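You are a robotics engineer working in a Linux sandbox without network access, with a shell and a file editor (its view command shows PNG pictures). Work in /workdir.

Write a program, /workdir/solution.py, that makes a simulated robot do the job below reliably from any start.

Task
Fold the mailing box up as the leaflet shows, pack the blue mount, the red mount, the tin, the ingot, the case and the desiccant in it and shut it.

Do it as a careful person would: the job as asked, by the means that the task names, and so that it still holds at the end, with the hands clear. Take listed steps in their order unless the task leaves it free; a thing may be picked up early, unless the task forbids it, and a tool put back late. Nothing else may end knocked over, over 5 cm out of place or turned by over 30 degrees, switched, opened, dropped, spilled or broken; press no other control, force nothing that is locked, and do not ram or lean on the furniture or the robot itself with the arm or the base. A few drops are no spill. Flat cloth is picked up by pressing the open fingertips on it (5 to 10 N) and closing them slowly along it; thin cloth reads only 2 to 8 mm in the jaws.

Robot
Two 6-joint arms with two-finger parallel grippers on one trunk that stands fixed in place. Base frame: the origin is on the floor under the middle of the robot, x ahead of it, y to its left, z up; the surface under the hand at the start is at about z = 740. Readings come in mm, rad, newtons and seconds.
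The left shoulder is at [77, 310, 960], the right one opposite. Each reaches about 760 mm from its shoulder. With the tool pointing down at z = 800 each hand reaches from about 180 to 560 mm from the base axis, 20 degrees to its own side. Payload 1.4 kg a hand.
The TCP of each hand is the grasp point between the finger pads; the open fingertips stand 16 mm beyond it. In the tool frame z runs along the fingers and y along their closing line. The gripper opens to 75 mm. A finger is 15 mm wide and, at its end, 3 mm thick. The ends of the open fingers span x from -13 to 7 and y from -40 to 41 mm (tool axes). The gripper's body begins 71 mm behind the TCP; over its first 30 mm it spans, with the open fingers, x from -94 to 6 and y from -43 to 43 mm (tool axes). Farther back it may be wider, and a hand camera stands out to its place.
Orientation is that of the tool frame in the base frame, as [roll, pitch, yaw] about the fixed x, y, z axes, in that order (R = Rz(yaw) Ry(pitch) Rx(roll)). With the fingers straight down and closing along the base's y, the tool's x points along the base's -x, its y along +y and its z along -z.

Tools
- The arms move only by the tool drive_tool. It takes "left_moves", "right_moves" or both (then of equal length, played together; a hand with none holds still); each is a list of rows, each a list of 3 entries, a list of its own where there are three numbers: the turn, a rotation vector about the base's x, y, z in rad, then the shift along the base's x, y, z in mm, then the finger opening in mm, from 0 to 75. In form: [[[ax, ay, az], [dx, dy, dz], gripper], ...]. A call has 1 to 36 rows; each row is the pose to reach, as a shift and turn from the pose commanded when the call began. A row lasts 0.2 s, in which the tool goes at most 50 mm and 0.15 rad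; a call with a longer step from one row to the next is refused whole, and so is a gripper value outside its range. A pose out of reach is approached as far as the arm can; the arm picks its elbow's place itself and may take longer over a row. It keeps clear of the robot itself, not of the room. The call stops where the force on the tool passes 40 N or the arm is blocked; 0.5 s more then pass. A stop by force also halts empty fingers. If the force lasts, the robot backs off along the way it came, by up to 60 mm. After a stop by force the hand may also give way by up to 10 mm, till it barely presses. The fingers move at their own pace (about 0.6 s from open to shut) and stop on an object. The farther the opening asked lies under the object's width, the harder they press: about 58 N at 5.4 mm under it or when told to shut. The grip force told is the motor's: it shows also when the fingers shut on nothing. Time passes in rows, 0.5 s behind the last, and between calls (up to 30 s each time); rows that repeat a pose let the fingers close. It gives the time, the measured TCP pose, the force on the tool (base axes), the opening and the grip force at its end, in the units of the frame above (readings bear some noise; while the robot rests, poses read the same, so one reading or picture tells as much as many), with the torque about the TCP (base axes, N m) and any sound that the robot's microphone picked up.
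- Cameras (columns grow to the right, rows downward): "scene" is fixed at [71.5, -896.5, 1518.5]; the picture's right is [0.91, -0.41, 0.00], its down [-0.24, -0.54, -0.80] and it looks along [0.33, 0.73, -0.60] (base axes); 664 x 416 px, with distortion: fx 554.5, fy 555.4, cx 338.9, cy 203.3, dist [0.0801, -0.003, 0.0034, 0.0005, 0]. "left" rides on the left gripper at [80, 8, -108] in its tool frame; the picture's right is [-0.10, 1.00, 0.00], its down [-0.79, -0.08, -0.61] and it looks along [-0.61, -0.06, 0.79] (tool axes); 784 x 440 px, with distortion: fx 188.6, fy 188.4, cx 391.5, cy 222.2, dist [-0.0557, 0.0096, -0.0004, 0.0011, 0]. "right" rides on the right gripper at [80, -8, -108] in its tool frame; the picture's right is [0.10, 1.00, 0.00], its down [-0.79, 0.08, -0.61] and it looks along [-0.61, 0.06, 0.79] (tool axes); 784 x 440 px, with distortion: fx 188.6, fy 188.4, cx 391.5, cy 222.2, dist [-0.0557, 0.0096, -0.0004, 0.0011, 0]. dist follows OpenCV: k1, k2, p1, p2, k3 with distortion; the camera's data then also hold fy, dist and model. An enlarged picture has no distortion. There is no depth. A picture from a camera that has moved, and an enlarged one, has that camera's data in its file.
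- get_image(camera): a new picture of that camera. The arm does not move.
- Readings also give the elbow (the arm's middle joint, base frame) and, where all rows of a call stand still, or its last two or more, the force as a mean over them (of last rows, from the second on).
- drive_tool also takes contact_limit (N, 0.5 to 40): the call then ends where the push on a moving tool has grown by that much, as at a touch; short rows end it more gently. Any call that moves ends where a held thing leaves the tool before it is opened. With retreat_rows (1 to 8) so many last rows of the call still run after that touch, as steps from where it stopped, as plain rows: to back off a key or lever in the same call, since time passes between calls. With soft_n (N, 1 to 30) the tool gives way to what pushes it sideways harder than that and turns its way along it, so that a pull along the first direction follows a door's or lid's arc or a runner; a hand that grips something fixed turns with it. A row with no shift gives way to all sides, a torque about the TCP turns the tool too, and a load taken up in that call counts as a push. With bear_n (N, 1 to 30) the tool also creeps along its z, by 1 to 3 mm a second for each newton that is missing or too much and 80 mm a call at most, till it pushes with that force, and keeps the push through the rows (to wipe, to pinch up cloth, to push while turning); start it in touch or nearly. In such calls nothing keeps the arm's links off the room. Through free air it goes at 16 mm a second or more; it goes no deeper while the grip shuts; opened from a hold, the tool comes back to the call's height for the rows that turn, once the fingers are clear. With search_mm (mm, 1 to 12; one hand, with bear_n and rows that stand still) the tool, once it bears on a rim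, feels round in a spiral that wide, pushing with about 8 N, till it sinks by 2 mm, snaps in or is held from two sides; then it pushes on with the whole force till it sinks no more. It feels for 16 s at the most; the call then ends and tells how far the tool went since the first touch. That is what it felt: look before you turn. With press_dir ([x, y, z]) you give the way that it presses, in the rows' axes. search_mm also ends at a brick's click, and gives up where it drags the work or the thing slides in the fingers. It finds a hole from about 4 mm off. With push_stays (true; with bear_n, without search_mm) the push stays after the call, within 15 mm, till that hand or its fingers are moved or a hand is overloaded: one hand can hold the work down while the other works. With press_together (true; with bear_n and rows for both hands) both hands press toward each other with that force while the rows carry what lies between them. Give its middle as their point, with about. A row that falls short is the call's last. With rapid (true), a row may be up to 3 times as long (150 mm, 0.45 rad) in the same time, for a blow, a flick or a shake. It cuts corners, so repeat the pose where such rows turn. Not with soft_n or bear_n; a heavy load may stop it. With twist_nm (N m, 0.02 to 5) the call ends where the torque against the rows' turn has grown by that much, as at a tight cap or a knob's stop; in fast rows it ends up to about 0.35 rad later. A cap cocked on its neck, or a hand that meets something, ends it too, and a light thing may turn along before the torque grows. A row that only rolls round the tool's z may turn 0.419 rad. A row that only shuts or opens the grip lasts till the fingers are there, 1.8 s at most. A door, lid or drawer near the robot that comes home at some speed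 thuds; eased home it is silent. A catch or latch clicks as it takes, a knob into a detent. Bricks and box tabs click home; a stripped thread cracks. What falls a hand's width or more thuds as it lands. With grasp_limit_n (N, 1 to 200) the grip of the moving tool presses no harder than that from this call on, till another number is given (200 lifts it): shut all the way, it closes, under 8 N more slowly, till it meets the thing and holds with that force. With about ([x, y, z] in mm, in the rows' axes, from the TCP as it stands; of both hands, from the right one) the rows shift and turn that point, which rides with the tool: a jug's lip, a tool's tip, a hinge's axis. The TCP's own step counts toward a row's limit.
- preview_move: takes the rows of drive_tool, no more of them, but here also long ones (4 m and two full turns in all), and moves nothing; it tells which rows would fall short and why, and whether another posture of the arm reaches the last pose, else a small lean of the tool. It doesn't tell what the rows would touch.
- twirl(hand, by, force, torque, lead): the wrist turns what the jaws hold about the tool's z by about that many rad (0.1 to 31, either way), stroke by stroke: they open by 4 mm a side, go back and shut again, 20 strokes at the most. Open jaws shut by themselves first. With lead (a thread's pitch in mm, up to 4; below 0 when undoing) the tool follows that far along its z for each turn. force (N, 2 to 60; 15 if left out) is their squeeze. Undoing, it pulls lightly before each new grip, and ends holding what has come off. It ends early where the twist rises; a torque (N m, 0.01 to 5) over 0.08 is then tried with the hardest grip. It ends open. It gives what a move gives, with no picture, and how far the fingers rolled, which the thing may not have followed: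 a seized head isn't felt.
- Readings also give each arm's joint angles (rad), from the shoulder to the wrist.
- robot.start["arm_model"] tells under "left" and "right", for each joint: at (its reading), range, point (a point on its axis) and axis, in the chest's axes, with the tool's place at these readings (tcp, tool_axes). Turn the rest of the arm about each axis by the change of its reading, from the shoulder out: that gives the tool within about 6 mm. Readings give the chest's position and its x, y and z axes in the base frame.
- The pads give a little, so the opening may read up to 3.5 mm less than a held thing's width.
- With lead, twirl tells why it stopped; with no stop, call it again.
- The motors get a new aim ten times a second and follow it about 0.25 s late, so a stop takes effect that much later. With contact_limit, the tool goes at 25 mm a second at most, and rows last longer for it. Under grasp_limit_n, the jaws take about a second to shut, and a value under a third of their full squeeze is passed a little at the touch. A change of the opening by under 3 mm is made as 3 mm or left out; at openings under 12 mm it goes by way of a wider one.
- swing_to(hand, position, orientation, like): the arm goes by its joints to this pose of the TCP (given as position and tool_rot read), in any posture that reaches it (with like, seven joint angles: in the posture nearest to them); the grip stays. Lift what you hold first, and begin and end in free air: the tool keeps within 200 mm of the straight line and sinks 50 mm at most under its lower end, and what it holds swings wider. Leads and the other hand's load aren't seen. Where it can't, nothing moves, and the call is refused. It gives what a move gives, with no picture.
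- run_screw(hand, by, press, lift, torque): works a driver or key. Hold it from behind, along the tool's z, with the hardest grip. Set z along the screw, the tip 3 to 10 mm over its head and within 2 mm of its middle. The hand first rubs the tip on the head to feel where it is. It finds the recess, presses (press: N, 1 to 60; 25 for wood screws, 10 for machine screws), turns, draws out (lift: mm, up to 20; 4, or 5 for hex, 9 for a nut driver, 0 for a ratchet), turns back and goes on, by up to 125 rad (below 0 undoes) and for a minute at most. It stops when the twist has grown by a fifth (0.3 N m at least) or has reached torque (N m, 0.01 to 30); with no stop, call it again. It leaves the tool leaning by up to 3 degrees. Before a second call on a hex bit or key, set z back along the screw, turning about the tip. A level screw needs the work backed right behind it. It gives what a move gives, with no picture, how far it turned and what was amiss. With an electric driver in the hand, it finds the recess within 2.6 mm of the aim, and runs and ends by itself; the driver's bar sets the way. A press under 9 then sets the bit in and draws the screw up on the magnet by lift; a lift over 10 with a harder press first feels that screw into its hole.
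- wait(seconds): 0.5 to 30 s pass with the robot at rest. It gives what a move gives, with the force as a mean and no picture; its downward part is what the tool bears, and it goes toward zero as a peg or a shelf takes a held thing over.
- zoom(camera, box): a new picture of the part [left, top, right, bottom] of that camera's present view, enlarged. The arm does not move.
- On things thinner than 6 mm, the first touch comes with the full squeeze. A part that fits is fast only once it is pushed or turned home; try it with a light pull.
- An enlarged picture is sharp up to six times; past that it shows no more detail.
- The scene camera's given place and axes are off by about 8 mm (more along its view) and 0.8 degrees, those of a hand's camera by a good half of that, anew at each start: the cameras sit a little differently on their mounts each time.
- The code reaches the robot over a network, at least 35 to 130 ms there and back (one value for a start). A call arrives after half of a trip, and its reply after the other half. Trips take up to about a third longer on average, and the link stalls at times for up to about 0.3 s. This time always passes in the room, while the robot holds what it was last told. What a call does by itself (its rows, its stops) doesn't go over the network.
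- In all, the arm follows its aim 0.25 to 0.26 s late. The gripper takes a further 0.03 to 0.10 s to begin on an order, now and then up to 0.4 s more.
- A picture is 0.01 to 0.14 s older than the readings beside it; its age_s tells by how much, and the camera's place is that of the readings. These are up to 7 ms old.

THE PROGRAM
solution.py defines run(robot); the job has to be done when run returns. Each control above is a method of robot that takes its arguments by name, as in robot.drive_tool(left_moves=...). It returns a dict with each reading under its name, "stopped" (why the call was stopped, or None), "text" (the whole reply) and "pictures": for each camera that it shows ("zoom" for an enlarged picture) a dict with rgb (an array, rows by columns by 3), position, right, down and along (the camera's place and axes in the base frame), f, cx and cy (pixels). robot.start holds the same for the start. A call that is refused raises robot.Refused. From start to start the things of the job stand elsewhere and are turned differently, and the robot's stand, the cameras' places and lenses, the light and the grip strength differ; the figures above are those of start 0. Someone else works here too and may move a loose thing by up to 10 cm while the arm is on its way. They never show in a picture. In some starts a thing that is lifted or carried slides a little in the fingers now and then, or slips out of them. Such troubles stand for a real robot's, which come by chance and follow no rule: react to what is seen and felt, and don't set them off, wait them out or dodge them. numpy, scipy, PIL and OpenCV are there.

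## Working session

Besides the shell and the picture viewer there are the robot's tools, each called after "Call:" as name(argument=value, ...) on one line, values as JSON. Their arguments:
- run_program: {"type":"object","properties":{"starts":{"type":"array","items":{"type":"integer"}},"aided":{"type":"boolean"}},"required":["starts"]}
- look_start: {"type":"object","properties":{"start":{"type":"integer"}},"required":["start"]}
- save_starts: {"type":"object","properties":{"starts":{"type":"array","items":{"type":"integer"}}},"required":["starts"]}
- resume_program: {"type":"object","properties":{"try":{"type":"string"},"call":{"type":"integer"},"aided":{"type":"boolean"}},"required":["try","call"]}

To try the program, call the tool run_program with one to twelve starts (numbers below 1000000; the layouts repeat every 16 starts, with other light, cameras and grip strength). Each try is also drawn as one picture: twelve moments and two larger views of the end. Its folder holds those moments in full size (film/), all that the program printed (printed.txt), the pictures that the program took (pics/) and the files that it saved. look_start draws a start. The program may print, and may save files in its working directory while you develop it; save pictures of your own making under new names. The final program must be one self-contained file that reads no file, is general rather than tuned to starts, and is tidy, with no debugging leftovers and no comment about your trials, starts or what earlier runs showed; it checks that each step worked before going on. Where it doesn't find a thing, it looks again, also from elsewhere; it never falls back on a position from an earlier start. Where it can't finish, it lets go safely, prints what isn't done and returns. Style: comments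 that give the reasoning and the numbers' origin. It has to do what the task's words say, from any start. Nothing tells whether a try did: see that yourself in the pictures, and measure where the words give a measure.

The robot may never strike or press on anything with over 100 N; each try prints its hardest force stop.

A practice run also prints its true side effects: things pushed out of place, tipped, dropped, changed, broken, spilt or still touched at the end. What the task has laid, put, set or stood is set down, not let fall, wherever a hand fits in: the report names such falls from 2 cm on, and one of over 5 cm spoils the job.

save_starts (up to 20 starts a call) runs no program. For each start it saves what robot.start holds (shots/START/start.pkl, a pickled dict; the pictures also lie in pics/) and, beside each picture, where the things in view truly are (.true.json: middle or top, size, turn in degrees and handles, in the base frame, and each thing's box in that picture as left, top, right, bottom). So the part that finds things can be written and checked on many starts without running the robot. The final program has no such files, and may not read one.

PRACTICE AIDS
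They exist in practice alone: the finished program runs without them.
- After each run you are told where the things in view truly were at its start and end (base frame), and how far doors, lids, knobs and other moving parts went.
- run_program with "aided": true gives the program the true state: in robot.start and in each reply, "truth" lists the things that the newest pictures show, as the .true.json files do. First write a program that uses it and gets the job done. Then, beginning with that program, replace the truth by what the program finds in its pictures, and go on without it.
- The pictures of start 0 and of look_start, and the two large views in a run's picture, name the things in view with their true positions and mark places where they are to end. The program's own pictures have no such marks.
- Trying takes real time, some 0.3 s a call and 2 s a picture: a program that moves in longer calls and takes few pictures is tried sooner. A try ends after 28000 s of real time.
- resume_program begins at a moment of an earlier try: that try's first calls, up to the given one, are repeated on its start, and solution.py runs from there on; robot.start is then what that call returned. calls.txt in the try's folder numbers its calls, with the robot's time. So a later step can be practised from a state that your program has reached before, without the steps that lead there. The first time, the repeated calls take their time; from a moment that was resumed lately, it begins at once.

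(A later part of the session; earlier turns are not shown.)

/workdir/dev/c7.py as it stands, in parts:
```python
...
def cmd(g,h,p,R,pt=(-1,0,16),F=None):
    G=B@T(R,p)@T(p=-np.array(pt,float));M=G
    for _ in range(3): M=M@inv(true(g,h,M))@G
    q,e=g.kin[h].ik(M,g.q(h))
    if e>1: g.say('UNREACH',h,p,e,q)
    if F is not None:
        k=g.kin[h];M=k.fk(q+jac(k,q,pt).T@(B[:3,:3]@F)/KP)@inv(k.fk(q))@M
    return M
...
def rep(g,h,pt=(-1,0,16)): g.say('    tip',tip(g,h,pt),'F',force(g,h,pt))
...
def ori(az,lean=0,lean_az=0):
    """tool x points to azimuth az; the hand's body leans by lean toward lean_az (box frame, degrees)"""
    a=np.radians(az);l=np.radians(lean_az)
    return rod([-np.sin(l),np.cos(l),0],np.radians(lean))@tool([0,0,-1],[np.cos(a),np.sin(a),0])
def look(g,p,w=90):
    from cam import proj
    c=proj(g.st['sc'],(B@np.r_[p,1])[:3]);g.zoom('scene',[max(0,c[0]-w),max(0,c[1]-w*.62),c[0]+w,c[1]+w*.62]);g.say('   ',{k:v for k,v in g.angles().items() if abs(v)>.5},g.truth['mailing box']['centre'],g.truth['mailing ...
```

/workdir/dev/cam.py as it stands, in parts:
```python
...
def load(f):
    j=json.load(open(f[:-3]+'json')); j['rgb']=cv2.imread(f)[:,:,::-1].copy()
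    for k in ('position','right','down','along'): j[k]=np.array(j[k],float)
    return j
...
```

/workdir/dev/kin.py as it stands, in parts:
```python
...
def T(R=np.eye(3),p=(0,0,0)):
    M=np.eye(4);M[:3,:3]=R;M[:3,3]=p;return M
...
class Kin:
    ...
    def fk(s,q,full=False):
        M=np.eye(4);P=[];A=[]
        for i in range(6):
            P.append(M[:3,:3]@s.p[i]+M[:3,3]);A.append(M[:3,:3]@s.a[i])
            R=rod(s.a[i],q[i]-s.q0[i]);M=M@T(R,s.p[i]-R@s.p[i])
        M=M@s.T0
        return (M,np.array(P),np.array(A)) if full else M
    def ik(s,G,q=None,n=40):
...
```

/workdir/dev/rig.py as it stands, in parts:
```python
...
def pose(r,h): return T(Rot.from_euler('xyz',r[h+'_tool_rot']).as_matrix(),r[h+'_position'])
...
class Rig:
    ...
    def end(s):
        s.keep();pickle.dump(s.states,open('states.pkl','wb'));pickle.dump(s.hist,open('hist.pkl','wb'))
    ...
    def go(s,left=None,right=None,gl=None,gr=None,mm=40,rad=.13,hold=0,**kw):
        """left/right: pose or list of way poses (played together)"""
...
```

```bash
cd /workdir; cat dev/exp.py dev/flat.py dev/cam.py dev/mont.py; cat tmp/cal2.py
```

```text
from c7 import *
def run(robot):
    g=Rig(robot)
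    try: main(g,robot)
    finally: g.end()
def aim(h,p,tilt=0,roll=0,side=0):
    b=np.array([60,300 if h=='left' else -300]);a=np.arctan2(p[1]-b[1],p[0]-b[0])
    t=np.radians(tilt)
    R=rod([0,0,1],a)@rod([1,0,0],np.radians(side))@tool([np.sin(t),0,-np.cos(t)],[-np.cos(t),0,-np.sin(t)])@rod([0,0,1],np.radians(roll))
    return T(R,p)
def main(g,robot):
    rng=np.random.default_rng(0);out=[]
    g.go(left=aim('left',[380,220,850],15),right=aim('right',[380,-220,850],15),gl=0,gr=0)
    def row(h,P,o): return [tov(P[:3,:3]@g.cmd[h][:3,:3].T).tolist(),(P[:3,3]-g.cmd[h][:3,3]).tolist(),o]
    for i in range(160):
        o=0 if i<110 else 75
        if i==110: g.go(gl=75,gr=75,hold=3)
        pr=np.array([rng.uniform(340,420),rng.uniform(-40,0),800]);pl=pr+[rng.uniform(-60,60),-30,rng.uniform(-30,30)]
        R1=aim('right',pr,rng.uniform(0,45),rng.uniform(-100,100),rng.uniform(-25,25));L1=aim('left',pl,rng.uniform(0,45),rng.uniform(-100,100),rng.uniform(-25,25))
        R0=T(p=[0,-120,0])@R1;L0=T(p=[0,260,0])@L1
        r=g.call('preview_move',left_moves=[row('left',P,o) for P in (L0,L0,L1)],right_moves=[row('right',P,o) for P in (R0,R1,R1)])
        out.append((L0,L1,R1,o,r['text']));g.say(r['text'][:220])
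    pickle.dump(out,open('prev.pkl','wb'))
from cam import *
from kin import *
from scipy.ndimage import map_coordinates
from scipy.optimize import least_squares
half=[(0,-184),(36,-184),(37,-187),(69,-187),(70,-184),(90.5,-184),(93,-141),(93,-134.7),(97.5,-134.7),None,(99.5,-140),(134,-140),(143,-119),(143,-83.3),(145,-83.3),(145,83.3),(143,83.3),(143,119),(134,140),(99.5,140),None,(95,139),(106,146),(121,164),(133,184),(133,275),(92.7,290),(92.7,297.6),(87.5,297.6),(76,337),(0,337)]
def samples(step=4):
    P=[];N=[];I=[]
    for sg in (1,-1):
        for i,(a,b) in enumerate(zip(half,half[1:])):
            if a is None or b is None: continue
            a=np.array(a,float);b=np.array(b,float);L=np.linalg.norm(b-a)
            if L<8: continue
            d=(b-a)/L
            for t in np.arange(3,L-2.9,step):
                p=a+d*t;P.append([sg*p[0],p[1],3]);N.append([sg*d[1],-d[0],0]);I.append(i)
    return np.array(P),np.array(N),np.array(I)
def camT(p): return T(Rot.from_matrix(np.array([p['right'],p['down'],p['along']]).T).as_matrix(),p['position'])
def setT(p,C):
    q=dict(p);q['right'],q['down'],q['along']=C[:3,:3].T;q['position']=C[:3,3];return q
def app(M,P): return P@M[:3,:3].T+M[:3,3]
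def fit(p,B,rs=(25,14,8,4,3)):
    P,N,I=samples();W=app(B,P);Wn=app(B,P+N);C=camT(p)
    im=cv2.GaussianBlur(p['rgb'].astype(np.float32),(0,0),.7);bl=im[...,2];dark=cv2.dilate(cv2.morphologyEx((im.max(2)<55).astype(np.uint8),cv2.MORPH_OPEN,np.ones((5,5))),np.ones((7,7)))
    for r in rs:
        q=setT(p,C);a=proj(q,W);tg=proj(q,W+np.cross([0,0,1],Wn-W))-a;n=np.c_[tg[:,1],-tg[:,0]];n/=np.linalg.norm(n,axis=1)[:,None];n*=np.sign(((proj(q,Wn)-a)*n).sum(1))[:,None]
        c=(W-C[:3,3])@C[:3,:3];ok=(c[:,2]>20)&(np.hypot(c[:,0],c[:,1])<2.2*c[:,2])&(a>5).all(1)&(a<np.array(bl.shape[::-1])-5).all(1)
        s=np.arange(-r-1,r+1.01,.25);X=a[:,None]+s[None,:,None]*n[:,None]
        v=map_coordinates(bl,[X[...,1],X[...,0]],order=1);d=map_coordinates(dark,[X[...,1],X[...,0]],order=0)
        gr=(v[:,:-8]-v[:,8:])*(d[:,4:-4]==0);k=gr.argmax(1);ok&=gr.max(1)>20
        tgt=a+s[4:-4][k][:,None]*n
        def upd(x): return C@T(rv(x[:3]/200),x[3:])
        f=lambda x:((proj(setT(p,upd(x)),W[ok])-tgt[ok])*n[ok]).sum(1)
        o=least_squares(lambda x:np.r_[f(x),x*.02],np.zeros(6),loss='cauchy',f_scale=max(.4,r/6));res=f(o.x);C=upd(o.x)
    mmpp=1/np.abs(((proj(q,Wn)-a)*n).sum(1))
    return C,res,ok,I,mmpp
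import cv2,numpy as np,json
def load(f):
    j=json.load(open(f[:-3]+'json')); j['rgb']=cv2.imread(f)[:,:,::-1].copy()
    for k in ('position','right','down','along'): j[k]=np.array(j[k],float)
    return j
def proj(p,P):
    R=np.array([p['right'],p['down'],p['along']]); q=(np.asarray(P,float)-p['position'])@R.T
    x=q[...,0]/q[...,2];y=q[...,1]/q[...,2]
    if 'dist' in p:
        k1,k2,p1,p2,k3=p['dist'];r2=x*x+y*y;s=1+r2*(k1+r2*(k2+r2*k3))
        x,y=x*s+2*p1*x*y+p2*(r2+2*x*x),y*s+p1*(r2+2*y*y)+2*p2*x*y
    return np.stack([p['cx']+p['f']*x,p['cy']+p.get('fy',p['f'])*y],-1)
import cv2,numpy as np,glob,sys
run,pat,cols,w=sys.argv[1],sys.argv[2],int(sys.argv[3]),int(sys.argv[4])
f=sorted(glob.glob(f'/workdir/runs/{run}*/{pat}'))
if len(sys.argv)>5: f=eval('f['+sys.argv[5]+']') if ':' in sys.argv[5] else [f[int(i)] for i in sys.argv[5].split(',')]
h=int(w*.62);ims=[]
for n in f:
    im=cv2.imread(n);s=min(w/im.shape[1],h/im.shape[0]);im=cv2.resize(im,None,fx=s,fy=s,interpolation=cv2.INTER_AREA if s<1 else cv2.INTER_CUBIC)
    o=np.zeros((h,w,3),np.uint8);o[:im.shape[0],:im.shape[1]]=im[:h,:w];cv2.putText(o,n.split('/')[-1][:-4],(4,16),0,.55,(0,255,255),2);ims.append(o)
while len(ims)%cols: ims.append(ims[0]*0)
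cv2.imwrite('/workdir/tmp/m0.png',np.vstack([np.hstack(ims[i:i+cols]) for i in range(0,len(ims),cols)]))
import sys,glob,pickle;sys.path.insert(0,'dev')
from flat import *
from rig import pose
out=pickle.load(open('tmp/cal7.pkl','rb'));s=pickle.load(open('shots/7/start.pkl','rb'))
np.set_printoptions(precision=2,suppress=True,linewidth=200)
for h in ('left','right'):
    k=Kin(s['arm_model'][h]);X=inv(pose(s,h))@camT(s['pictures'][h]);D=[(r,C) for c,r,C in out if c==h]
    print('fk vs reading',np.array([k.fk(np.array(r[h+'_joint angles'])[J])[:3,3]-r[h+'_position'] for r,C in D]).std(0))
    def model(x,r):
        q=np.array(r[h+'_joint angles'])[J];M,P,A=k.fk(q,True)
        ms=[(1.5,(P[1]+P[2])/2,2),(1.0,(P[2]+P[3])/2,3),(.4,P[4],4),(.9,(M@[-44,0,-100,1])[:3],6)]
        tau=np.array([sum(m*9.81e-3*np.cross(c-P[i],[0,0,-1])@A[i] for m,c,n in ms if i<n) for i in range(6)])
        dq=np.radians(x[:6])+np.radians(np.r_[0,x[12:16],0])*tau
        Mt=k.fk(q+dq)@inv(M)@pose(r,h)
        return T(rv(np.radians(x[16:19])),x[19:22])@Mt@X@T(rv(np.radians(x[6:9])),x[9:12])
    def res(x):
        o=[]
        for r,C in D:
            E=inv(inv(X).dot(np.eye(4)))@np.eye(4)
            A=model(x,r)@inv(X);Bm=C@inv(X)
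            o.append(np.r_[Bm[:3,3]-A[:3,3],np.degrees(tov(Bm[:3,:3]@A[:3,:3].T))])
        return np.array(o)
    for name,sg in (('off',[3]*6+[.5]*3+[3]*3+[1e-3]*4+[1e-3]*6),('+sag',[3]*6+[.5]*3+[3]*3+[.3,.3,1,1]+[1e-3]*6),('+base',[3]*6+[.5]*3+[3]*3+[.3,.3,1,1]+[.5]*3+[5]*3)):
        o=least_squares(lambda x:np.r_[(res(x)/[.7,.7,.7,.2,.2,.2]).ravel(),x/sg],np.zeros(22))
        print(h,name,o.x,'\n  rms',np.sqrt((res(o.x)**2).mean(0)))
    print(res(o.x))
    pickle.dump(o.x,open(f'tmp/cal7_{h}.pkl','wb'))
```

View /workdir/tmp/leaflet.png

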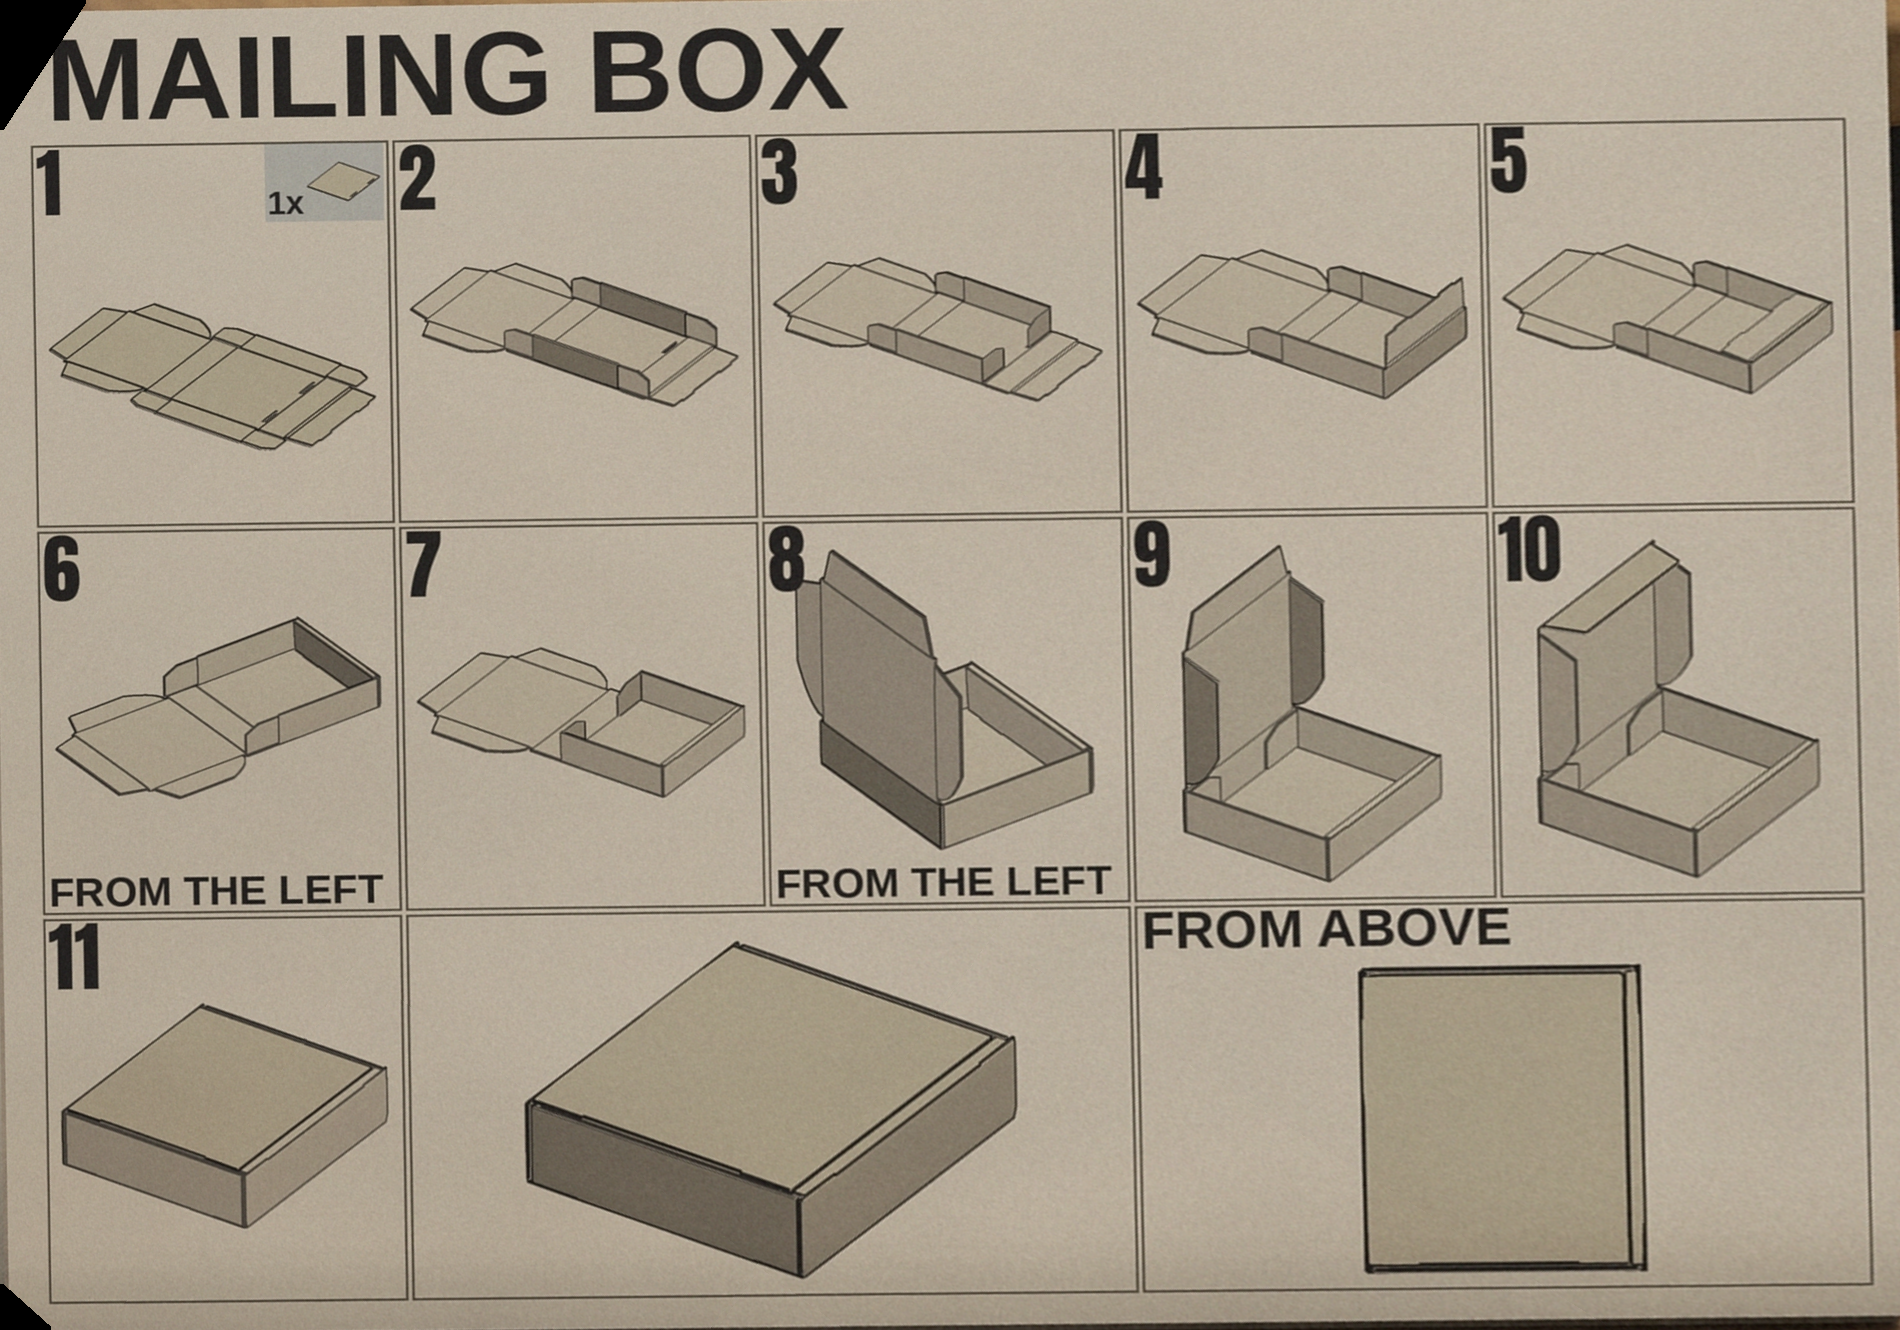

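View /workdir/start0/pics/000_scene.png

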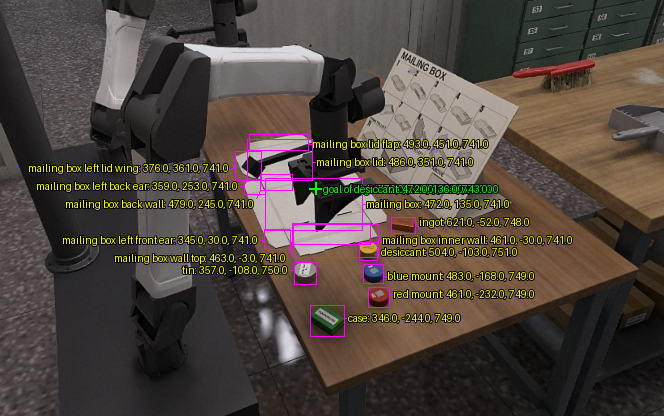

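```bash
cd /workdir; cat > tmp/coll.py <<'E'
import sys,pickle,re;sys.path.insert(0,'dev')
from rig import *
D=pickle.load(open('runs/013_start7/prev.pkl','rb'))
from collections import Counter
print(Counter(re.sub(r'[-\d.]+','N',d[4])[:200] for d in D).most_common(8))
s=pickle.load(open('shots/7/start.pkl','rb'))
print(s['arm_model']['left'])
E
python3 tmp/coll.py; cat runs/012_start7/log.txt | cut -c1-220 | tail -40
```

```text
[('left hand would fall short: row N (row N: the arm would meet the other arm; short by N mm and N rad; another posture of the arm reaches the last pose)', 117), ('every row is in reach', 16), ('left hand would fall short: row N (row N: the arm would meet the other arm; short by N mm and N rad; no clear posture reaches the last pose from here; it does with the tool turned by [N, N, N] rad abo', 13), ('left hand would fall short: row N, N, N (row N: joint N at its end (N is at the shoulder); short by N mm and N rad; another posture of the arm reaches the last pose)', 7), ('left hand would fall short: row N, N (row N: joint N at its end (N is at the shoulder); short by N mm and N rad; another posture of the arm reaches the last pose)', 2), ("left hand would fall short: row N (row N: the arm can't take that pose from this posture; short by N mm and N rad; no clear posture reaches the last pose from here; it does with the tool turned by [N,", 2), ("left hand would fall short: row N (row N: the arm would meet the robot's body; short by N mm and N rad; another posture of the arm reaches the last pose)", 2), ("left hand would fall short: row N (row N: the arm can't take that pose from this posture; short by N mm and N rad; another posture of the arm reaches the last pose)", 1)]
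{'at': [0.79203, 0.34383, 0.0, 1.53118, 1.26205, 1.5769, 0.78976], 'range': [[-2.58309, 3.01942], [-1.53589, 2.05949], [0.0, 0.0], [0.03491, 3.05433], [-1.53589, 1.53589], [0.03491, 3.10669], [-2.05949, 2.05949]], 'point': [[60.0, 300.0, -40.9], [74.0, 285.7, 0.0], [74.0, 285.7, 0.0], [136.5, 222.4, 248.5], [313.4, 43.2, 232.4], [341.4, 14.9, 158.6], [313.9, 43.0, 123.1]], 'axis': [[0.0, 0.0, -1.0], [0.7118, 0.7024, 0.0], [0.0, 0.0, 0.0], [0.7118, 0.7024, 0.0], [0.7118, 0.7024, 0.0], [0.7024, -0.7118, 0.0046], [-0.0075, -0.001, 1.0]], 'slides': [False, False, False, False, False, False, False], 'tcp': [270.9, 43.3, -8.2], 'tool_axes': [[-1.0, 0.0022, -0.0075], [0.0022, 1.0, 0.001], [0.0075, 0.001, -1.0]]}
[5] go l at[358.4 129.6 756.4] err[29.6 -6.6 26.1] [-0.3 -6.8 -0.6] F[0.2, -0.3, 15.3] o67.3 
[5] grip 9.5 67.3
[5]     tip [-79.1  29.5   3.3] F [ -0.3   0.1 -12.8]
[6]     {} [467.0, 92.0, 741.0] -3.0
[8] go l at[374.6 127.3 770.8] err[-4.1  6.1 35.4] [2.6 0.4 0.4] F[-7.3, 4.6, 13.8] o51.3 
[8] grip 0.0 51.3
[8]     tip [-78.2  28.    3.4] F [ -0.5   0.1 -12.9]
[9]     {} [466.0, 92.0, 741.0] -3.0
[10] grip 0.1 7.8
[10]     tip [-88.5  26.5   4. ] F [ -2.1  -0.1 -10.3]
[11]     {} [456.0, 90.0, 741.0] -4.0
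[12] go l at[356.8 129.3 779.4] err[-11.1   1.5  10.7] [1.  2.8 0.3] F[-0.4, -0.6, 3.1] o74.5 
[12] grip 0.1 74.5
[12]     tip [-87.6  29.4   4.7] F [ 1.4  0.4 -3. ]
[13]     {} [458.0, 92.0, 741.0] -4.0
[15]     {} [458.0, 92.0, 741.0] -4.0
```

```bash
cd /workdir; cat > tmp/coll.py <<'E'
import sys,pickle,re;sys.path.insert(0,'dev')
from rig import *
from scipy.spatial import cKDTree
D=pickle.load(open('runs/013_start7/prev.pkl','rb'))
s=pickle.load(open('shots/7/start.pkl','rb'));K={h:Kin(s['arm_model'][h]) for h in H}
def box(a,b,st=5):
    g=np.stack(np.meshgrid(*[np.linspace(a[i],b[i],max(2,int((b[i]-a[i])/st)+1)) for i in range(3)]),-1).reshape(-1,3)
    return g
def cloud(h,M,o):
    P={}
    f=[]
    for z in np.linspace(16,-71,20):
        w=np.interp(-z,[-16,-3,3,15,30,50,71],[3,6,8,12,18,26,28]);xl=np.interp(-z,[-16,5,35,62,71],[-7,-22,-45,-88,-88])
        for sg in (1,-1): f.append(box([xl,0,z],[6,w,z])*[1,sg,1]+[0,sg*o/2,0])
    P['fing']=np.vstack(f);P['body']=box([-96,-44,-95],[8,44,-71])
    P['cam']=box([72,-21,-135],[100,21,-105]);P['stick']=box([-20,-8,-125],[72,8,-112])
    P['motor']=np.array([[-44+30*np.cos(a),30*np.sin(a),z] for a in np.linspace(0,6.28,30) for z in np.linspace(-95,-200,15)])
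    P={k:v@M[:3,:3].T+M[:3,3] for k,v in P.items()}
    q,e=K[h].ik(M);_,Q,A=K[h].fk(q,True)
    for n,(a,b) in dict(w=(Q[4],Q[3]),fore=(Q[3],Q[2])).items(): P[n]=a+np.linspace(0,1,30)[:,None]*(b-a)
    return P
rows=[]
for L0,L1,R1,o,t in D:
    m=re.search(r'row 3: the arm would meet the other arm; short by ([\d.]+) mm',t)
    if m and 'row 3 (' in t: sh=float(m.group(1))
    elif 'every' in t: sh=0
    else: continue
    L=T(p=[0,sh,0])@L1;A=cloud('left',L,o);Bc=cloud('right',R1,o)
    d={(a,b):cKDTree(A[a]).query(Bc[b])[0].min()-(35 if a in('w','fore') else 0)-(35 if b in('w','fore') else 0) for a in A for b in Bc}
    k=min(d,key=d.get);rows.append((o,sh,round(d[k]),k))
from collections import defaultdict
G=defaultdict(list)
for o,sh,d,k in rows: G[(o,sh>0,tuple(sorted(k)))].append(d)
for k in sorted(G): print(k,sorted(G[k]))
E
python3 tmp/coll.py
```

```text
(0, False, ('body', 'body')) [0, 0, 0, 1]
(0, False, ('body', 'cam')) [25]
(0, False, ('body', 'fing')) [0]
(0, False, ('body', 'stick')) [1]
(0, False, ('fing', 'fing')) [0]
(0, True, ('body', 'body')) [0, 0, 0, 0, 0, 0, 0, 0, 0, 0, 1, 1, 1, 1, 1, 1, 1, 1, 1, 1, 1, 1, 2, 2, 4, 4, 5, 5, 10, 10, 15, 16, 20, 25, 25]
(0, True, ('body', 'cam')) [0, 1, 1, 1, 9]
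(0, True, ('body', 'fing')) [0, 0, 0, 0, 0, 0, 0, 0, 0, 1, 1, 1, 1, 1, 1, 1, 1, 1, 1, 1, 1, 1, 2, 10]
(0, True, ('body', 'stick')) [1, 1]
(0, True, ('body', 'w')) [-2, 1, 1, 12, 17, 27]
(0, True, ('cam', 'cam')) [1]
(0, True, ('cam', 'stick')) [1]
(0, True, ('cam', 'w')) [-17, -17, -14, -10]
(0, True, ('fing', 'fing')) [0, 0, 0, 0, 0, 0, 0, 0]
(0, True, ('fing', 'stick')) [1]
(0, True, ('w', 'w')) [17, 25, 26]
(75, False, ('body', 'cam')) [0]
(75, False, ('body', 'fing')) [0, 0, 0, 0, 1, 1]
(75, False, ('fing', 'fing')) [0]
(75, True, ('body', 'body')) [0, 0, 0, 0]
(75, True, ('body', 'fing')) [0, 0, 0, 0, 0, 0, 0, 0, 0, 0, 1, 1, 1, 1]
(75, True, ('body', 'w')) [3]
(75, True, ('cam', 'w')) [-18, -7, -6, -4]
(75, True, ('fing', 'fing')) [0, 0, 0, 0, 0, 0, 0, 0, 1, 1, 2, 19]
(75, True, ('fing', 'motor')) [0, 0, 1]
(75, True, ('fing', 'stick')) [0]
(75, True, ('fing', 'w')) [5]
```

```bash
cd /workdir; cat > tmp/coll2.py <<'E'
exec(open('tmp/coll.py').read().split('rows=[]')[0])
def segs(h,M):
    q,e=K[h].ik(M);_,Q,A=K[h].fk(q,True)
    L=lambda a,b:a+np.linspace(0,1,40)[:,None]*(b-a)
    t=lambda p:(M@np.r_[p,1])[:3]
    return dict(fore=L(Q[2],Q[3]),w=L(Q[3],Q[4]),mot=L(t([-44,0,-170]),t([-44,0,-80])),w2=L(t([-44,0,-170]),Q[4]),tcp=L(t([0,0,0]),t([-44,0,-80])),cam=L(t([80,0,-118]),t([0,0,-118])))
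out=[]
for L0,L1,R1,o,t in D:
    m=re.search(r'row 3: the arm would meet the other arm; short by ([\d.]+) mm',t)
    if m and 'row 3 (' in t: sh=float(m.group(1))
    elif 'every' in t: sh=0
    else: continue
    A=segs('left',T(p=[0,sh,0])@L1);B=segs('right',R1)
    d={(a,b):cKDTree(A[a]).query(B[b])[0].min() for a in A for b in B}
    out.append((sh,d))
ks=list(out[0][1])
for k in ks:
    v=np.array([d[k] for sh,d in out if sh>0]);w=np.array([d[k] for sh,d in out if sh==0])
    if k[0]<=k[1]: print(k,np.percentile(v,[0,10,50,90,100]),w.min().round())
M=pose(s,'left');q,e=K['left'].ik(M);_,Q,A=K['left'].fk(q,True);print((Q-M[:3,3])@M[:3,:3])
print(np.array([[sh,d['mot','mot'],d['w2','w2'],d['w','w'],d['tcp','tcp']] for sh,d in out[:30]]))
E
python3 tmp/coll2.py
```

```text
('fore', 'fore') [130.  147.8 175.4 200.6 228. ] 122.0
('fore', 'w') [ 95.3 115.4 147.6 177.2 229. ] 115.0
('fore', 'mot') [130.  147.9 167.7 192.1 238.3] 140.0
('fore', 'w2') [ 95.3 115.4 150.8 180.7 238.5] 115.0
('fore', 'tcp') [138.4 169.7 197.5 230.  264.1] 140.0
('w', 'w') [ 85.3  90.1  98.5 118.5 168.7] 95.0
('w', 'w2') [ 85.2  90.   98.2 119.  165.2] 95.0
('mot', 'w') [ 84.5  93.1 117.9 132.9 194.9] 94.0
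('mot', 'mot') [ 38.6  63.5  92.1 128.5 162.1] 54.0
('mot', 'w2') [ 84.5  93.1 116.5 132.9 194. ] 94.0
('mot', 'tcp') [ 38.1  57.5  87.1 124.5 162.1] 49.0
('w2', 'w2') [ 85.2  89.4  97.7 121.  165.2] 95.0
('tcp', 'w') [ 93.  107.1 137.8 166.3 210.5] 102.0
('tcp', 'w2') [ 93.  106.2 136.3 164.3 206. ] 102.0
('tcp', 'tcp') [  2.5  27.8  66.6 120.7 164.2] 2.0
('cam', 'fore') [104.8 151.3 200.1 235.8 271. ] 107.0
('cam', 'w') [ 44.9  98.  145.5 178.6 220.4] 72.0
('cam', 'mot') [ 24.   50.7 120.7 161.8 187.6] 22.0
('cam', 'w2') [ 42.2  97.  144.9 178.3 214.4] 53.0
('cam', 'tcp') [ 31.5  62.4 119.  161.6 185.7] 2.0
('cam', 'cam') [ 12.2  62.7 128.7 187.2 219.7] 10.0
[[ 211.4  256.5   31.5]
 [ 197.1  242.3   -9.3]
 [ 132.7  179.3 -257.4]
 [ -44.3    0.2 -240.3]
 [ -71.8  -28.1 -166.3]
 [ -44.    -0.1 -131. ]]
[[ 79.  131.2 153.4 155.4  77.9]
 [ 24.   93.7 114.2 107.5  48.5]
 [ 28.   44.1 106.7 106.9   4.2]
 [ 50.   84.2  90.   96.2  42.6]
 [ 91.  127.9 101.2 101.2  62.8]
 [ 43.  117.4 134.  110.   54. ]
 [ 71.   89.2  97.9  97.9  64.1]
 [  0.   71.6 116.4 115.9  12.9]
 [ 10.   91.  111.6 106.3  46.8]
 [ 71.   86.3  93.9  93.9  45.5]
 [ 63.   57.7 108.7 106.2  39.1]
 [ 55.  106.5 103.8 104.8  60.6]
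 [ 73.   56.1  87.3  88.9  40.5]
 [133.  129.  100.  100.  109.4]
 [ 51.  120.  106.9 103.2  55.5]
 [130.   86.3 101.4 101.4  81.1]
 [121.   81.2 100.1 100.1  74.7]
 [132.   95.1  94.6  94.6  84.2]
 [  0.  160.9 190.8 197.2  61.9]
 [116.   98.1  99.5  99.5  85.6]
 [166.   96.9 102.1 103.3 103.8]
 [ 12.   67.   98.5  98.5  28.4]
 [194.  118.1 104.6 104.6 119.9]
 [ 65.   96.5 118.3 109.5  52.6]
 [  0.   67.9 108.2 105.9  56.5]
 [134.   94.2  94.3  96.3  92.8]
 [103.  104.5  89.4  90.2  79.1]
 [ 62.  106.7 124.2 111.1  62.6]
 [ 21.   74.6  97.1  98.4   6.3]
 [145.  116.6  89.1  96.8 112.7]]
```

```bash
cd /workdir; cat > dev/exp.py <<'E'
from c7 import *
def run(robot):
    g=Rig(robot)
    try: main(g,robot)
    finally: g.end()
def main(g,robot):
    g.st['sc']={k:v for k,v in robot.start['pictures']['scene'].items() if k!='rgb'}
    Rr=ori(-135,20,-135);Rl=ori(90,6,180)
    # outer finger's pad corner: the finger on the -u side
    sg=-np.sign(Rl[0,1]);pt=(-1,sg*37.5,16)
    H0=np.array([-72,-55,3.])
    g.go(left=cmd(g,'left',[-153,55,60],Rl,pt),right=cmd(g,'right',H0+[0,0,60],Rr),gl=75,gr=0)
    g.go(left=cmd(g,'left',[-151,55,0],Rl,pt,F=[0,0,-1.5]),right=cmd(g,'right',H0,Rr,F=[0,0,-2]),mm=15)
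    rep(g,'left',pt);rep(g,'right')
    g.go(right=cmd(g,'right',H0,Rr,F=[0,0,-22]),mm=10,rad=.03);rep(g,'right')
    g.go(left=cmd(g,'left',[-145,55,0],Rl,pt,F=[3,0,-1]),mm=5,rad=.03);rep(g,'left',pt)
    g.go(left=cmd(g,'left',[-145,55,0],Rl,pt,F=[9,0,-1]),mm=5,rad=.03);rep(g,'left',pt);rep(g,'right')
    look(g,[-120,0,0])
    for th in (0,5,10,15,20,30,40,50,60,75,90):
        t=np.radians(th);e=np.array([-np.cos(t),0,np.sin(t)]);n=np.array([np.sin(t),0,np.cos(t)])
        g.go(left=cmd(g,'left',np.array([-96.5,55,1.5])+48.5*e-1.5*n,Rl,pt,F=-9*e+2*n),mm=3,rad=.03);rep(g,'left',pt)
        look(g,[-120,0,0])
    g.go(left=cmd(g,'left',[-160,55,70],Rl,pt));look(g,[-120,0,0])
E
echo ok
```

```text
ok
```

Call:
run_program(starts=[7], aided=true)

```text
start 7: the program ran to its end; ended at 24 s after 30 calls; force stops 0; side effects: none; picture: runs/014_start7/film.png
truly, at the start (base frame, mm): mailing box middle [468.0, 92.0, 741.0], turned -3.0 degrees; blue mount middle [373.0, -186.0, 749.0], turned -61.0 degrees; mailing box inside top [468.0, 94.0, 743.0], turned -3.0 degrees; red mount middle [502.0, -272.0, 749.0], turned -158.0 degrees; tin middle [481.0, -377.0, 750.0], turned 49.0 degrees; ingot middle [696.0, -197.0, 748.0], turned -62.0 degrees; case middle [607.0, -236.0, 749.0], turned 175.0 degrees; desiccant middle [401.0, -302.0, 751.0], turned 25.0 degrees; mailing box left front ear middle [342.0, -14.0, 741.0], turned to -0.0 degrees (shut 90.0, open 0.0); mailing box left side middle [348.0, 99.0, 741.0], turned to 0.0 degrees (shut 90.0, open 0.0); mailing box left back ear middle [354.0, 209.0, 741.0], turned to 0.0 degrees (shut 90.0, open 0.0); mailing box front wall middle [463.0, -18.0, 741.0], turned to -0.0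 degrees (shut 90.0, open 0.0); mailing box wall top middle [461.0, -45.0, 741.0], turned to -0.0 degrees (shut 90.0, open 0.0); mailing box inner wall middle [460.0, -72.0, 741.0], turned to 0.0 degrees (shut 90.0, open 0.0); mailing box back wall middle [474.0, 203.0, 741.0], turned to -0.0 degrees (shut 90.0, open 0.0); mailing box left lid wing middle [369.0, 317.0, 741.0], turned to 0.0 degrees (shut 90.0, open 0.0)
truly, at the end (base frame, mm): mailing box middle [468.0, 92.0, 741.0], turned -3.0 degrees; blue mount middle [373.0, -186.0, 749.0], turned -61.0 degrees; mailing box inside top [468.0, 94.0, 743.0], turned -3.0 degrees; red mount middle [502.0, -272.0, 749.0], turned -158.0 degrees; tin middle [481.0, -377.0, 750.0], turned 49.0 degrees; ingot middle [696.0, -197.0, 748.0], turned -62.0 degrees; case middle [607.0, -236.0, 749.0], turned 175.0 degrees; desiccant middle [401.0, -302.0, 751.0], turned 25.0 degrees; mailing box left side middle [348.0, 99.0, 741.0], turned to 0.0 degrees (shut 90.0, open 0.0); mailing box left back ear middle [354.0, 209.0, 741.0], turned to 0.0 degrees (shut 90.0, open 0.0); mailing box left front ear middle [342.0, -14.0, 741.0], turned to -0.0 degrees (shut 90.0, open 0.0); mailing box inner wall middle [460.0, -72.0, 741.0], turned to 0.0 degrees (shut 90.0, open 0.0); mailing box wall top middle [461.0, -45.0, 741.0], turned to -0.0 degrees (shut 90.0, open 0.0); mailing box front wall middle [463.0, -18.0, 741.0], turned to -0.0 degrees (shut 90.0, open 0.0); mailing box back wall middle [474.0, 203.0, 741.0], turned to -0.0 degrees (shut 90.0, open 0.0); mailing box left lid wing middle [369.0, 317.0, 741.0], turned to 0.0 degrees (shut 90.0, open 0.0)
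truly, parts that move: mailing box left front ear turns from 90 (shut) to 0 (open) degrees: -0 at the start, -0 to -0 on the way, -0 at the end; mailing box left side turns from 90 (shut) to 0 (open) degrees: 0 at the start, 0 to 0 on the way, 0 at the end; mailing box left back ear turns from 90 (shut) to 0 (open) degrees: 0 at the start, 0 to 0 on the way, 0 at the end; mailing box front wall turns from 90 (shut) to 0 (open) degrees: -0 at the start, -0 to -0 on the way, -0 at the end; mailing box wall top turns from 90 (shut) to 0 (open) degrees: -0 at the start, -0 to -0 on the way, -0 at the end; mailing box inner wall turns from 90 (shut) to 0 (open) degrees: 0 at the start, 0 to 0 on the way, 0 at the end; mailing box back wall turns from 90 (shut) to 0 (open) degrees: -0 at the start, -0 to -0 on the way, -0 at the end; mailing box left lid wing turns from 90 (shut) to 0 (open) degrees: 0 at the start, 0 to 0 on the way, 0 at the end
```

```bash
cd /workdir; cat runs/014*/log.txt | grep -v '] go' | cut -c1-200; python3 dev/mont.py 014 'pics/*zoom.png' 4 400
```

```text
[2]     tip [-169.1   10.9   84.5] F [  4.7   8.2 -54.1]
[2]     tip [ -90.9 -148.4   99.1] F [0. 0. 0.]
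[3]     tip [ -90.9 -147.9   97.8] F [0. 0. 0.]
[4]     tip [-168.9   11.3   84.7] F [0. 0. 0.]
[5]     tip [-69.8  37.5  18.8] F [ 0.1 -0.1 -0.9]
[5]     tip [ -91.  -147.8   97.7] F [ 0. -0.  0.]
[6]     {} [468.0, 92.0, 741.0] -3.0
[7]     tip [-70.5  39.8  19.4] F [-0.4 -0.3  1.4]
[8]     {} [468.0, 92.0, 741.0] -3.0
[9]     tip [-70.7  39.8  20.3] F [-0.9 -0.4  2.9]
[10]     {} [468.0, 92.0, 741.0] -3.0
[11]     tip [-71.1  39.7  23.9] F [-0.6 -0.3  2.3]
[12]     {} [468.0, 92.0, 741.0] -3.0
[13]     tip [-70.1  40.3  26.3] F [-0.9 -0.5  2.7]
[14]     {} [468.0, 92.0, 741.0] -3.0
[15]     tip [-71.1  40.4  28.1] F [-0.8 -0.4  3. ]
[16]     {} [468.0, 92.0, 741.0] -3.0
[17]     tip [-71.4  41.4  33.3] F [-0.6 -0.5  2.1]
[18]     {} [468.0, 92.0, 741.0] -3.0
[19]     tip [-73.   42.4  35.9] F [-0.4 -0.4  2. ]
[20]     {} [468.0, 92.0, 741.0] -3.0
[21]     tip [-71.7  42.   41.1] F [-0.3 -0.2  0.2]
[22]     {} [468.0, 92.0, 741.0] -3.0
[23]     tip [-74.1  44.6  41. ] F [-0.3 -0.3  0.2]
[24]     {} [468.0, 92.0, 741.0] -3.0
[25]     tip [-80.4  47.4  38.5] F [-0.2 -0.2  0.1]
[26]     {} [468.0, 92.0, 741.0] -3.0
[27]     tip [-88.   51.9  34.8] F [-0.1 -0.3 -0.1]
[28]     {} [468.0, 92.0, 741.0] -3.0
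[30]     {} [468.0, 92.0, 741.0] -3.0
```

View /workdir/tmp/m0.png

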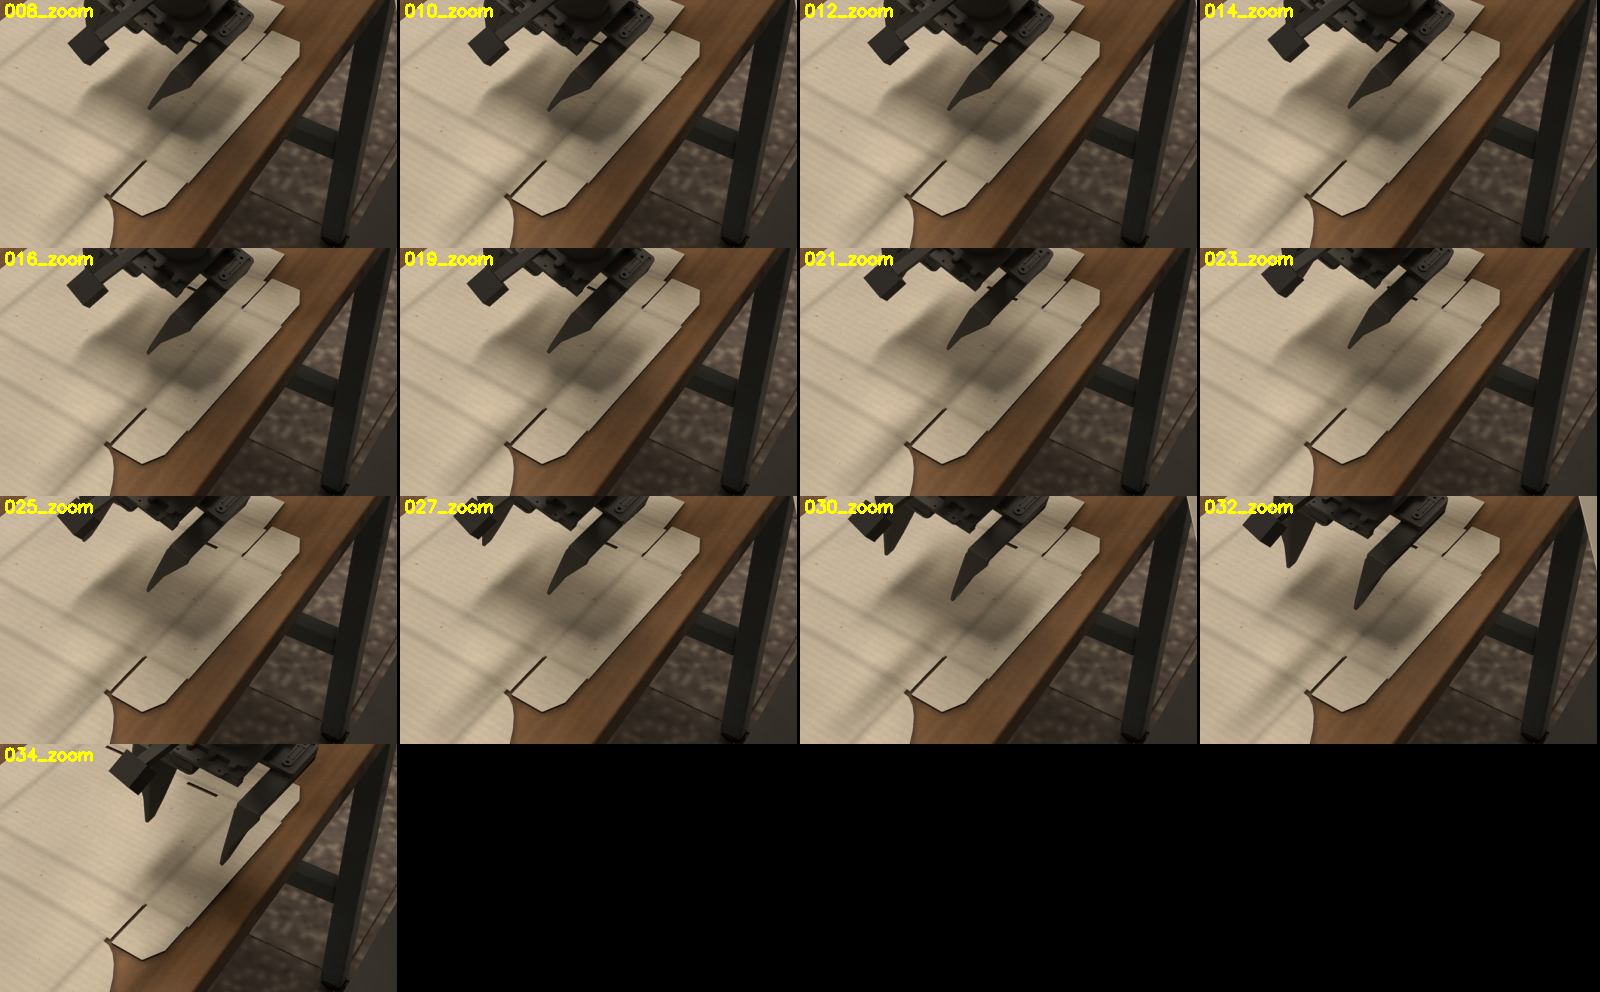

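```bash
cd /workdir; head -12 runs/014*/log.txt | cut -c1-420
```

```text
[1] go l at[335.7 127.5 848. ] err[-20.9 -27.9  30.2] [-1.1  0.5 21.8] F[-1.2, 0.0, -0.6] o75.0 r at[366.8 -57.2 864.5] err[0. 0. 0.] [0. 0. 0.] F[0.4, 0.0, 0.8] o0.0  right SHORT: row 10 (row 10: the arm would meet the other arm; short by 24.0 mm and 0.052 rad)
[2] go l at[336.4 126.7 843. ] err[-20.7 -27.7  87.8] [-1.   0.1 21.5] F[-3.3, 3.6, 1.7] o75.0 r at[368.9 -53.9 860.2] err[0. 0. 0.] [0. 0. 0.] F[-7.0, -7.5, -1.0] o0.0  right SHORT: row 1 (row 1: the arm would meet the other arm; short by 9.0 mm and 0.017 rad)
[2]     tip [-169.1   10.9   84.5] F [  4.7   8.2 -54.1]
[2]     tip [ -90.9 -148.4   99.1] F [0. 0. 0.]
[3] go r at[369.  -53.4 858.9] err[0. 0. 0.] [0. 0. 0.] F[0.4, -0.8, 1.0] o0.0  right SHORT: row 1 (row 1: the arm would meet the other arm; short by 7.0 mm and 0.017 rad)
[3]     tip [ -90.9 -147.9   97.8] F [0. 0. 0.]
[4] go l at[336.6 127.2 843.1] err[0. 0. 0.] [0. 0. 0.] F[0.6, -0.3, 1.7] o75.0  left SHORT: row 1 (row 1: the arm would meet the other arm; short by 4.0 mm and 0.017 rad)
[4]     tip [-168.9   11.3   84.7] F [0. 0. 0.]
[5] go l at[433.1 133.3 782.4] err[1.4 0.3 1.9] [ 0.2 -0.1 -0.1] F[-1.1, 0.2, 1.0] o75.0 
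[5]     tip [-69.8  37.5  18.8] F [ 0.1 -0.1 -0.9]
[5]     tip [ -91.  -147.8   97.7] F [ 0. -0.  0.]
[6]     {} [468.0, 92.0, 741.0] -3.0
```

```bash
cd /workdir; cat > tmp/coll3.py <<'E'
exec(open('tmp/coll.py').read().split('rows=[]')[0])
from scipy.optimize import least_squares
def segs(h,M):
    q,e=K[h].ik(M);_,Q,A=K[h].fk(q,True)
    L=lambda a,b:a+np.linspace(0,1,25)[:,None]*(b-a)
    t=lambda p:(M@np.r_[p,1])[:3]
    return dict(upper=L(Q[1],Q[2]),fore=L(Q[2],Q[3]),j4=L(Q[3]-A[3]*30,Q[3]+A[3]*30),w=L(Q[3],t([-44,0,-166])),j5=L(t([-44,0,-166])-A[4]*30,t([-44,0,-166])+A[4]*30),mot=L(t([-44,0,-166]),t([-44,0,-120])),body=L(t([-80,0,-85]),t([-10,0,-85])),fing=L(t([0,0,0]),t([-44,0,-70])),cam=L(t([88,0,-118]),t([80,0,-118])))
out=[]
for L0,L1,R1,o,t in D:
    m=re.search(r'row 3: the arm would meet the other arm; short by ([\d.]+) mm',t)
    if m and 'row 3 (' in t: sh=float(m.group(1))
    elif 'every' in t: sh=0
    else: continue
    A=segs('left',T(p=[0,sh,0])@L1);B=segs('right',R1)
    out.append((sh,np.array([[cKDTree(A[a]).query(B[b])[0].min() for b in B] for a in A])))
N=list(A);sh=np.array([o[0] for o in out]);d=np.array([o[1] for o in out])
print(N);print(d.min(0));
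hand=np.array([n in('mot','body','fing','cam') for n in N]);ex=np.outer(hand,hand)*1e3
def f(r):
    c=(d-r[:,None]-r[None]+ex).min((1,2));return np.where(sh>0,c,np.minimum(c,0))
best=min((least_squares(f,np.random.default_rng(i).uniform(30,55,len(N)),loss='soft_l1',f_scale=3) for i in range(40)),key=lambda o:o.cost)
print(best.x,np.sort(f(best.x)).round())
E
python3 tmp/coll3.py
```

```text
['upper', 'fore', 'j4', 'w', 'j5', 'mot', 'body', 'fing', 'cam']
[[323.2 223.8 195.6 222.6 221.5 228.3 241.9 264.2 278.8]
 [186.  122.2 100.6 127.1 104.4 130.6 102.7 139.8  84.8]
 [177.7 102.3  86.2  97.9  82.1 102.8  87.3 119.   72. ]
 [186.  122.2 100.5 116.3  93.2 102.   63.3  88.6  44.6]
 [184.3 115.   87.7  95.7  92.8  85.3  60.4  88.6  36.7]
 [207.7 135.8 112.8 103.8  89.   75.2  40.6  62.3  29.8]
 [232.5 107.9  90.7  68.3  62.6  42.5  15.5  15.9   8.5]
 [262.4 142.7 129.5  92.2  82.1  62.7  29.6   1.6  17.7]
 [269.8  99.9  93.3  42.2  39.8  26.9  22.4  24.3  24.6]]
[ 42.8  52.6  39.5   7.4  51.7 -37.4  15.   48.2  -7.2] [-18. -11. -11.  -9.  -9.  -9.  -9.  -9.  -8.  -8.  -7.  -7.  -7.  -7.  -7.  -6.  -6.  -6.  -6.  -5.  -5.  -5.  -5.  -5.  -4.  -4.  -4.  -4.  -4.  -4.  -4.  -4.  -4.  -4.  -4.  -4.  -3.  -3.  -3.
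  -3.  -3.  -3.  -3.  -3.  -2.  -2.  -2.  -2.  -2.  -2.  -2.  -2.  -1.  -1.  -1.  -1.  -1.  -1.  -1.  -1.  -0.  -0.  -0.  -0.  -0.   0.   0.   0.   0.   0.   0.   0.   0.   0.   0.   0.   0.   0.
   0.   0.   0.   0.   0.   0.   0.   0.   0.   1.   1.   1.   1.   1.   1.   1.   2.   2.   2.   2.   2.   2.   2.   2.   2.   2.   2.   3.   3.   3.   3.   4.   4.   4.   4.   4.   5.   5.   5.
   5.   5.   5.   6.   6.   6.   6.   7.   7.   7.   7.   7.   7.   8.   8.   8.   8.   9.   9.  10.  11.  12.  13.  14.  14.  15.  16.  19.  19.]
```

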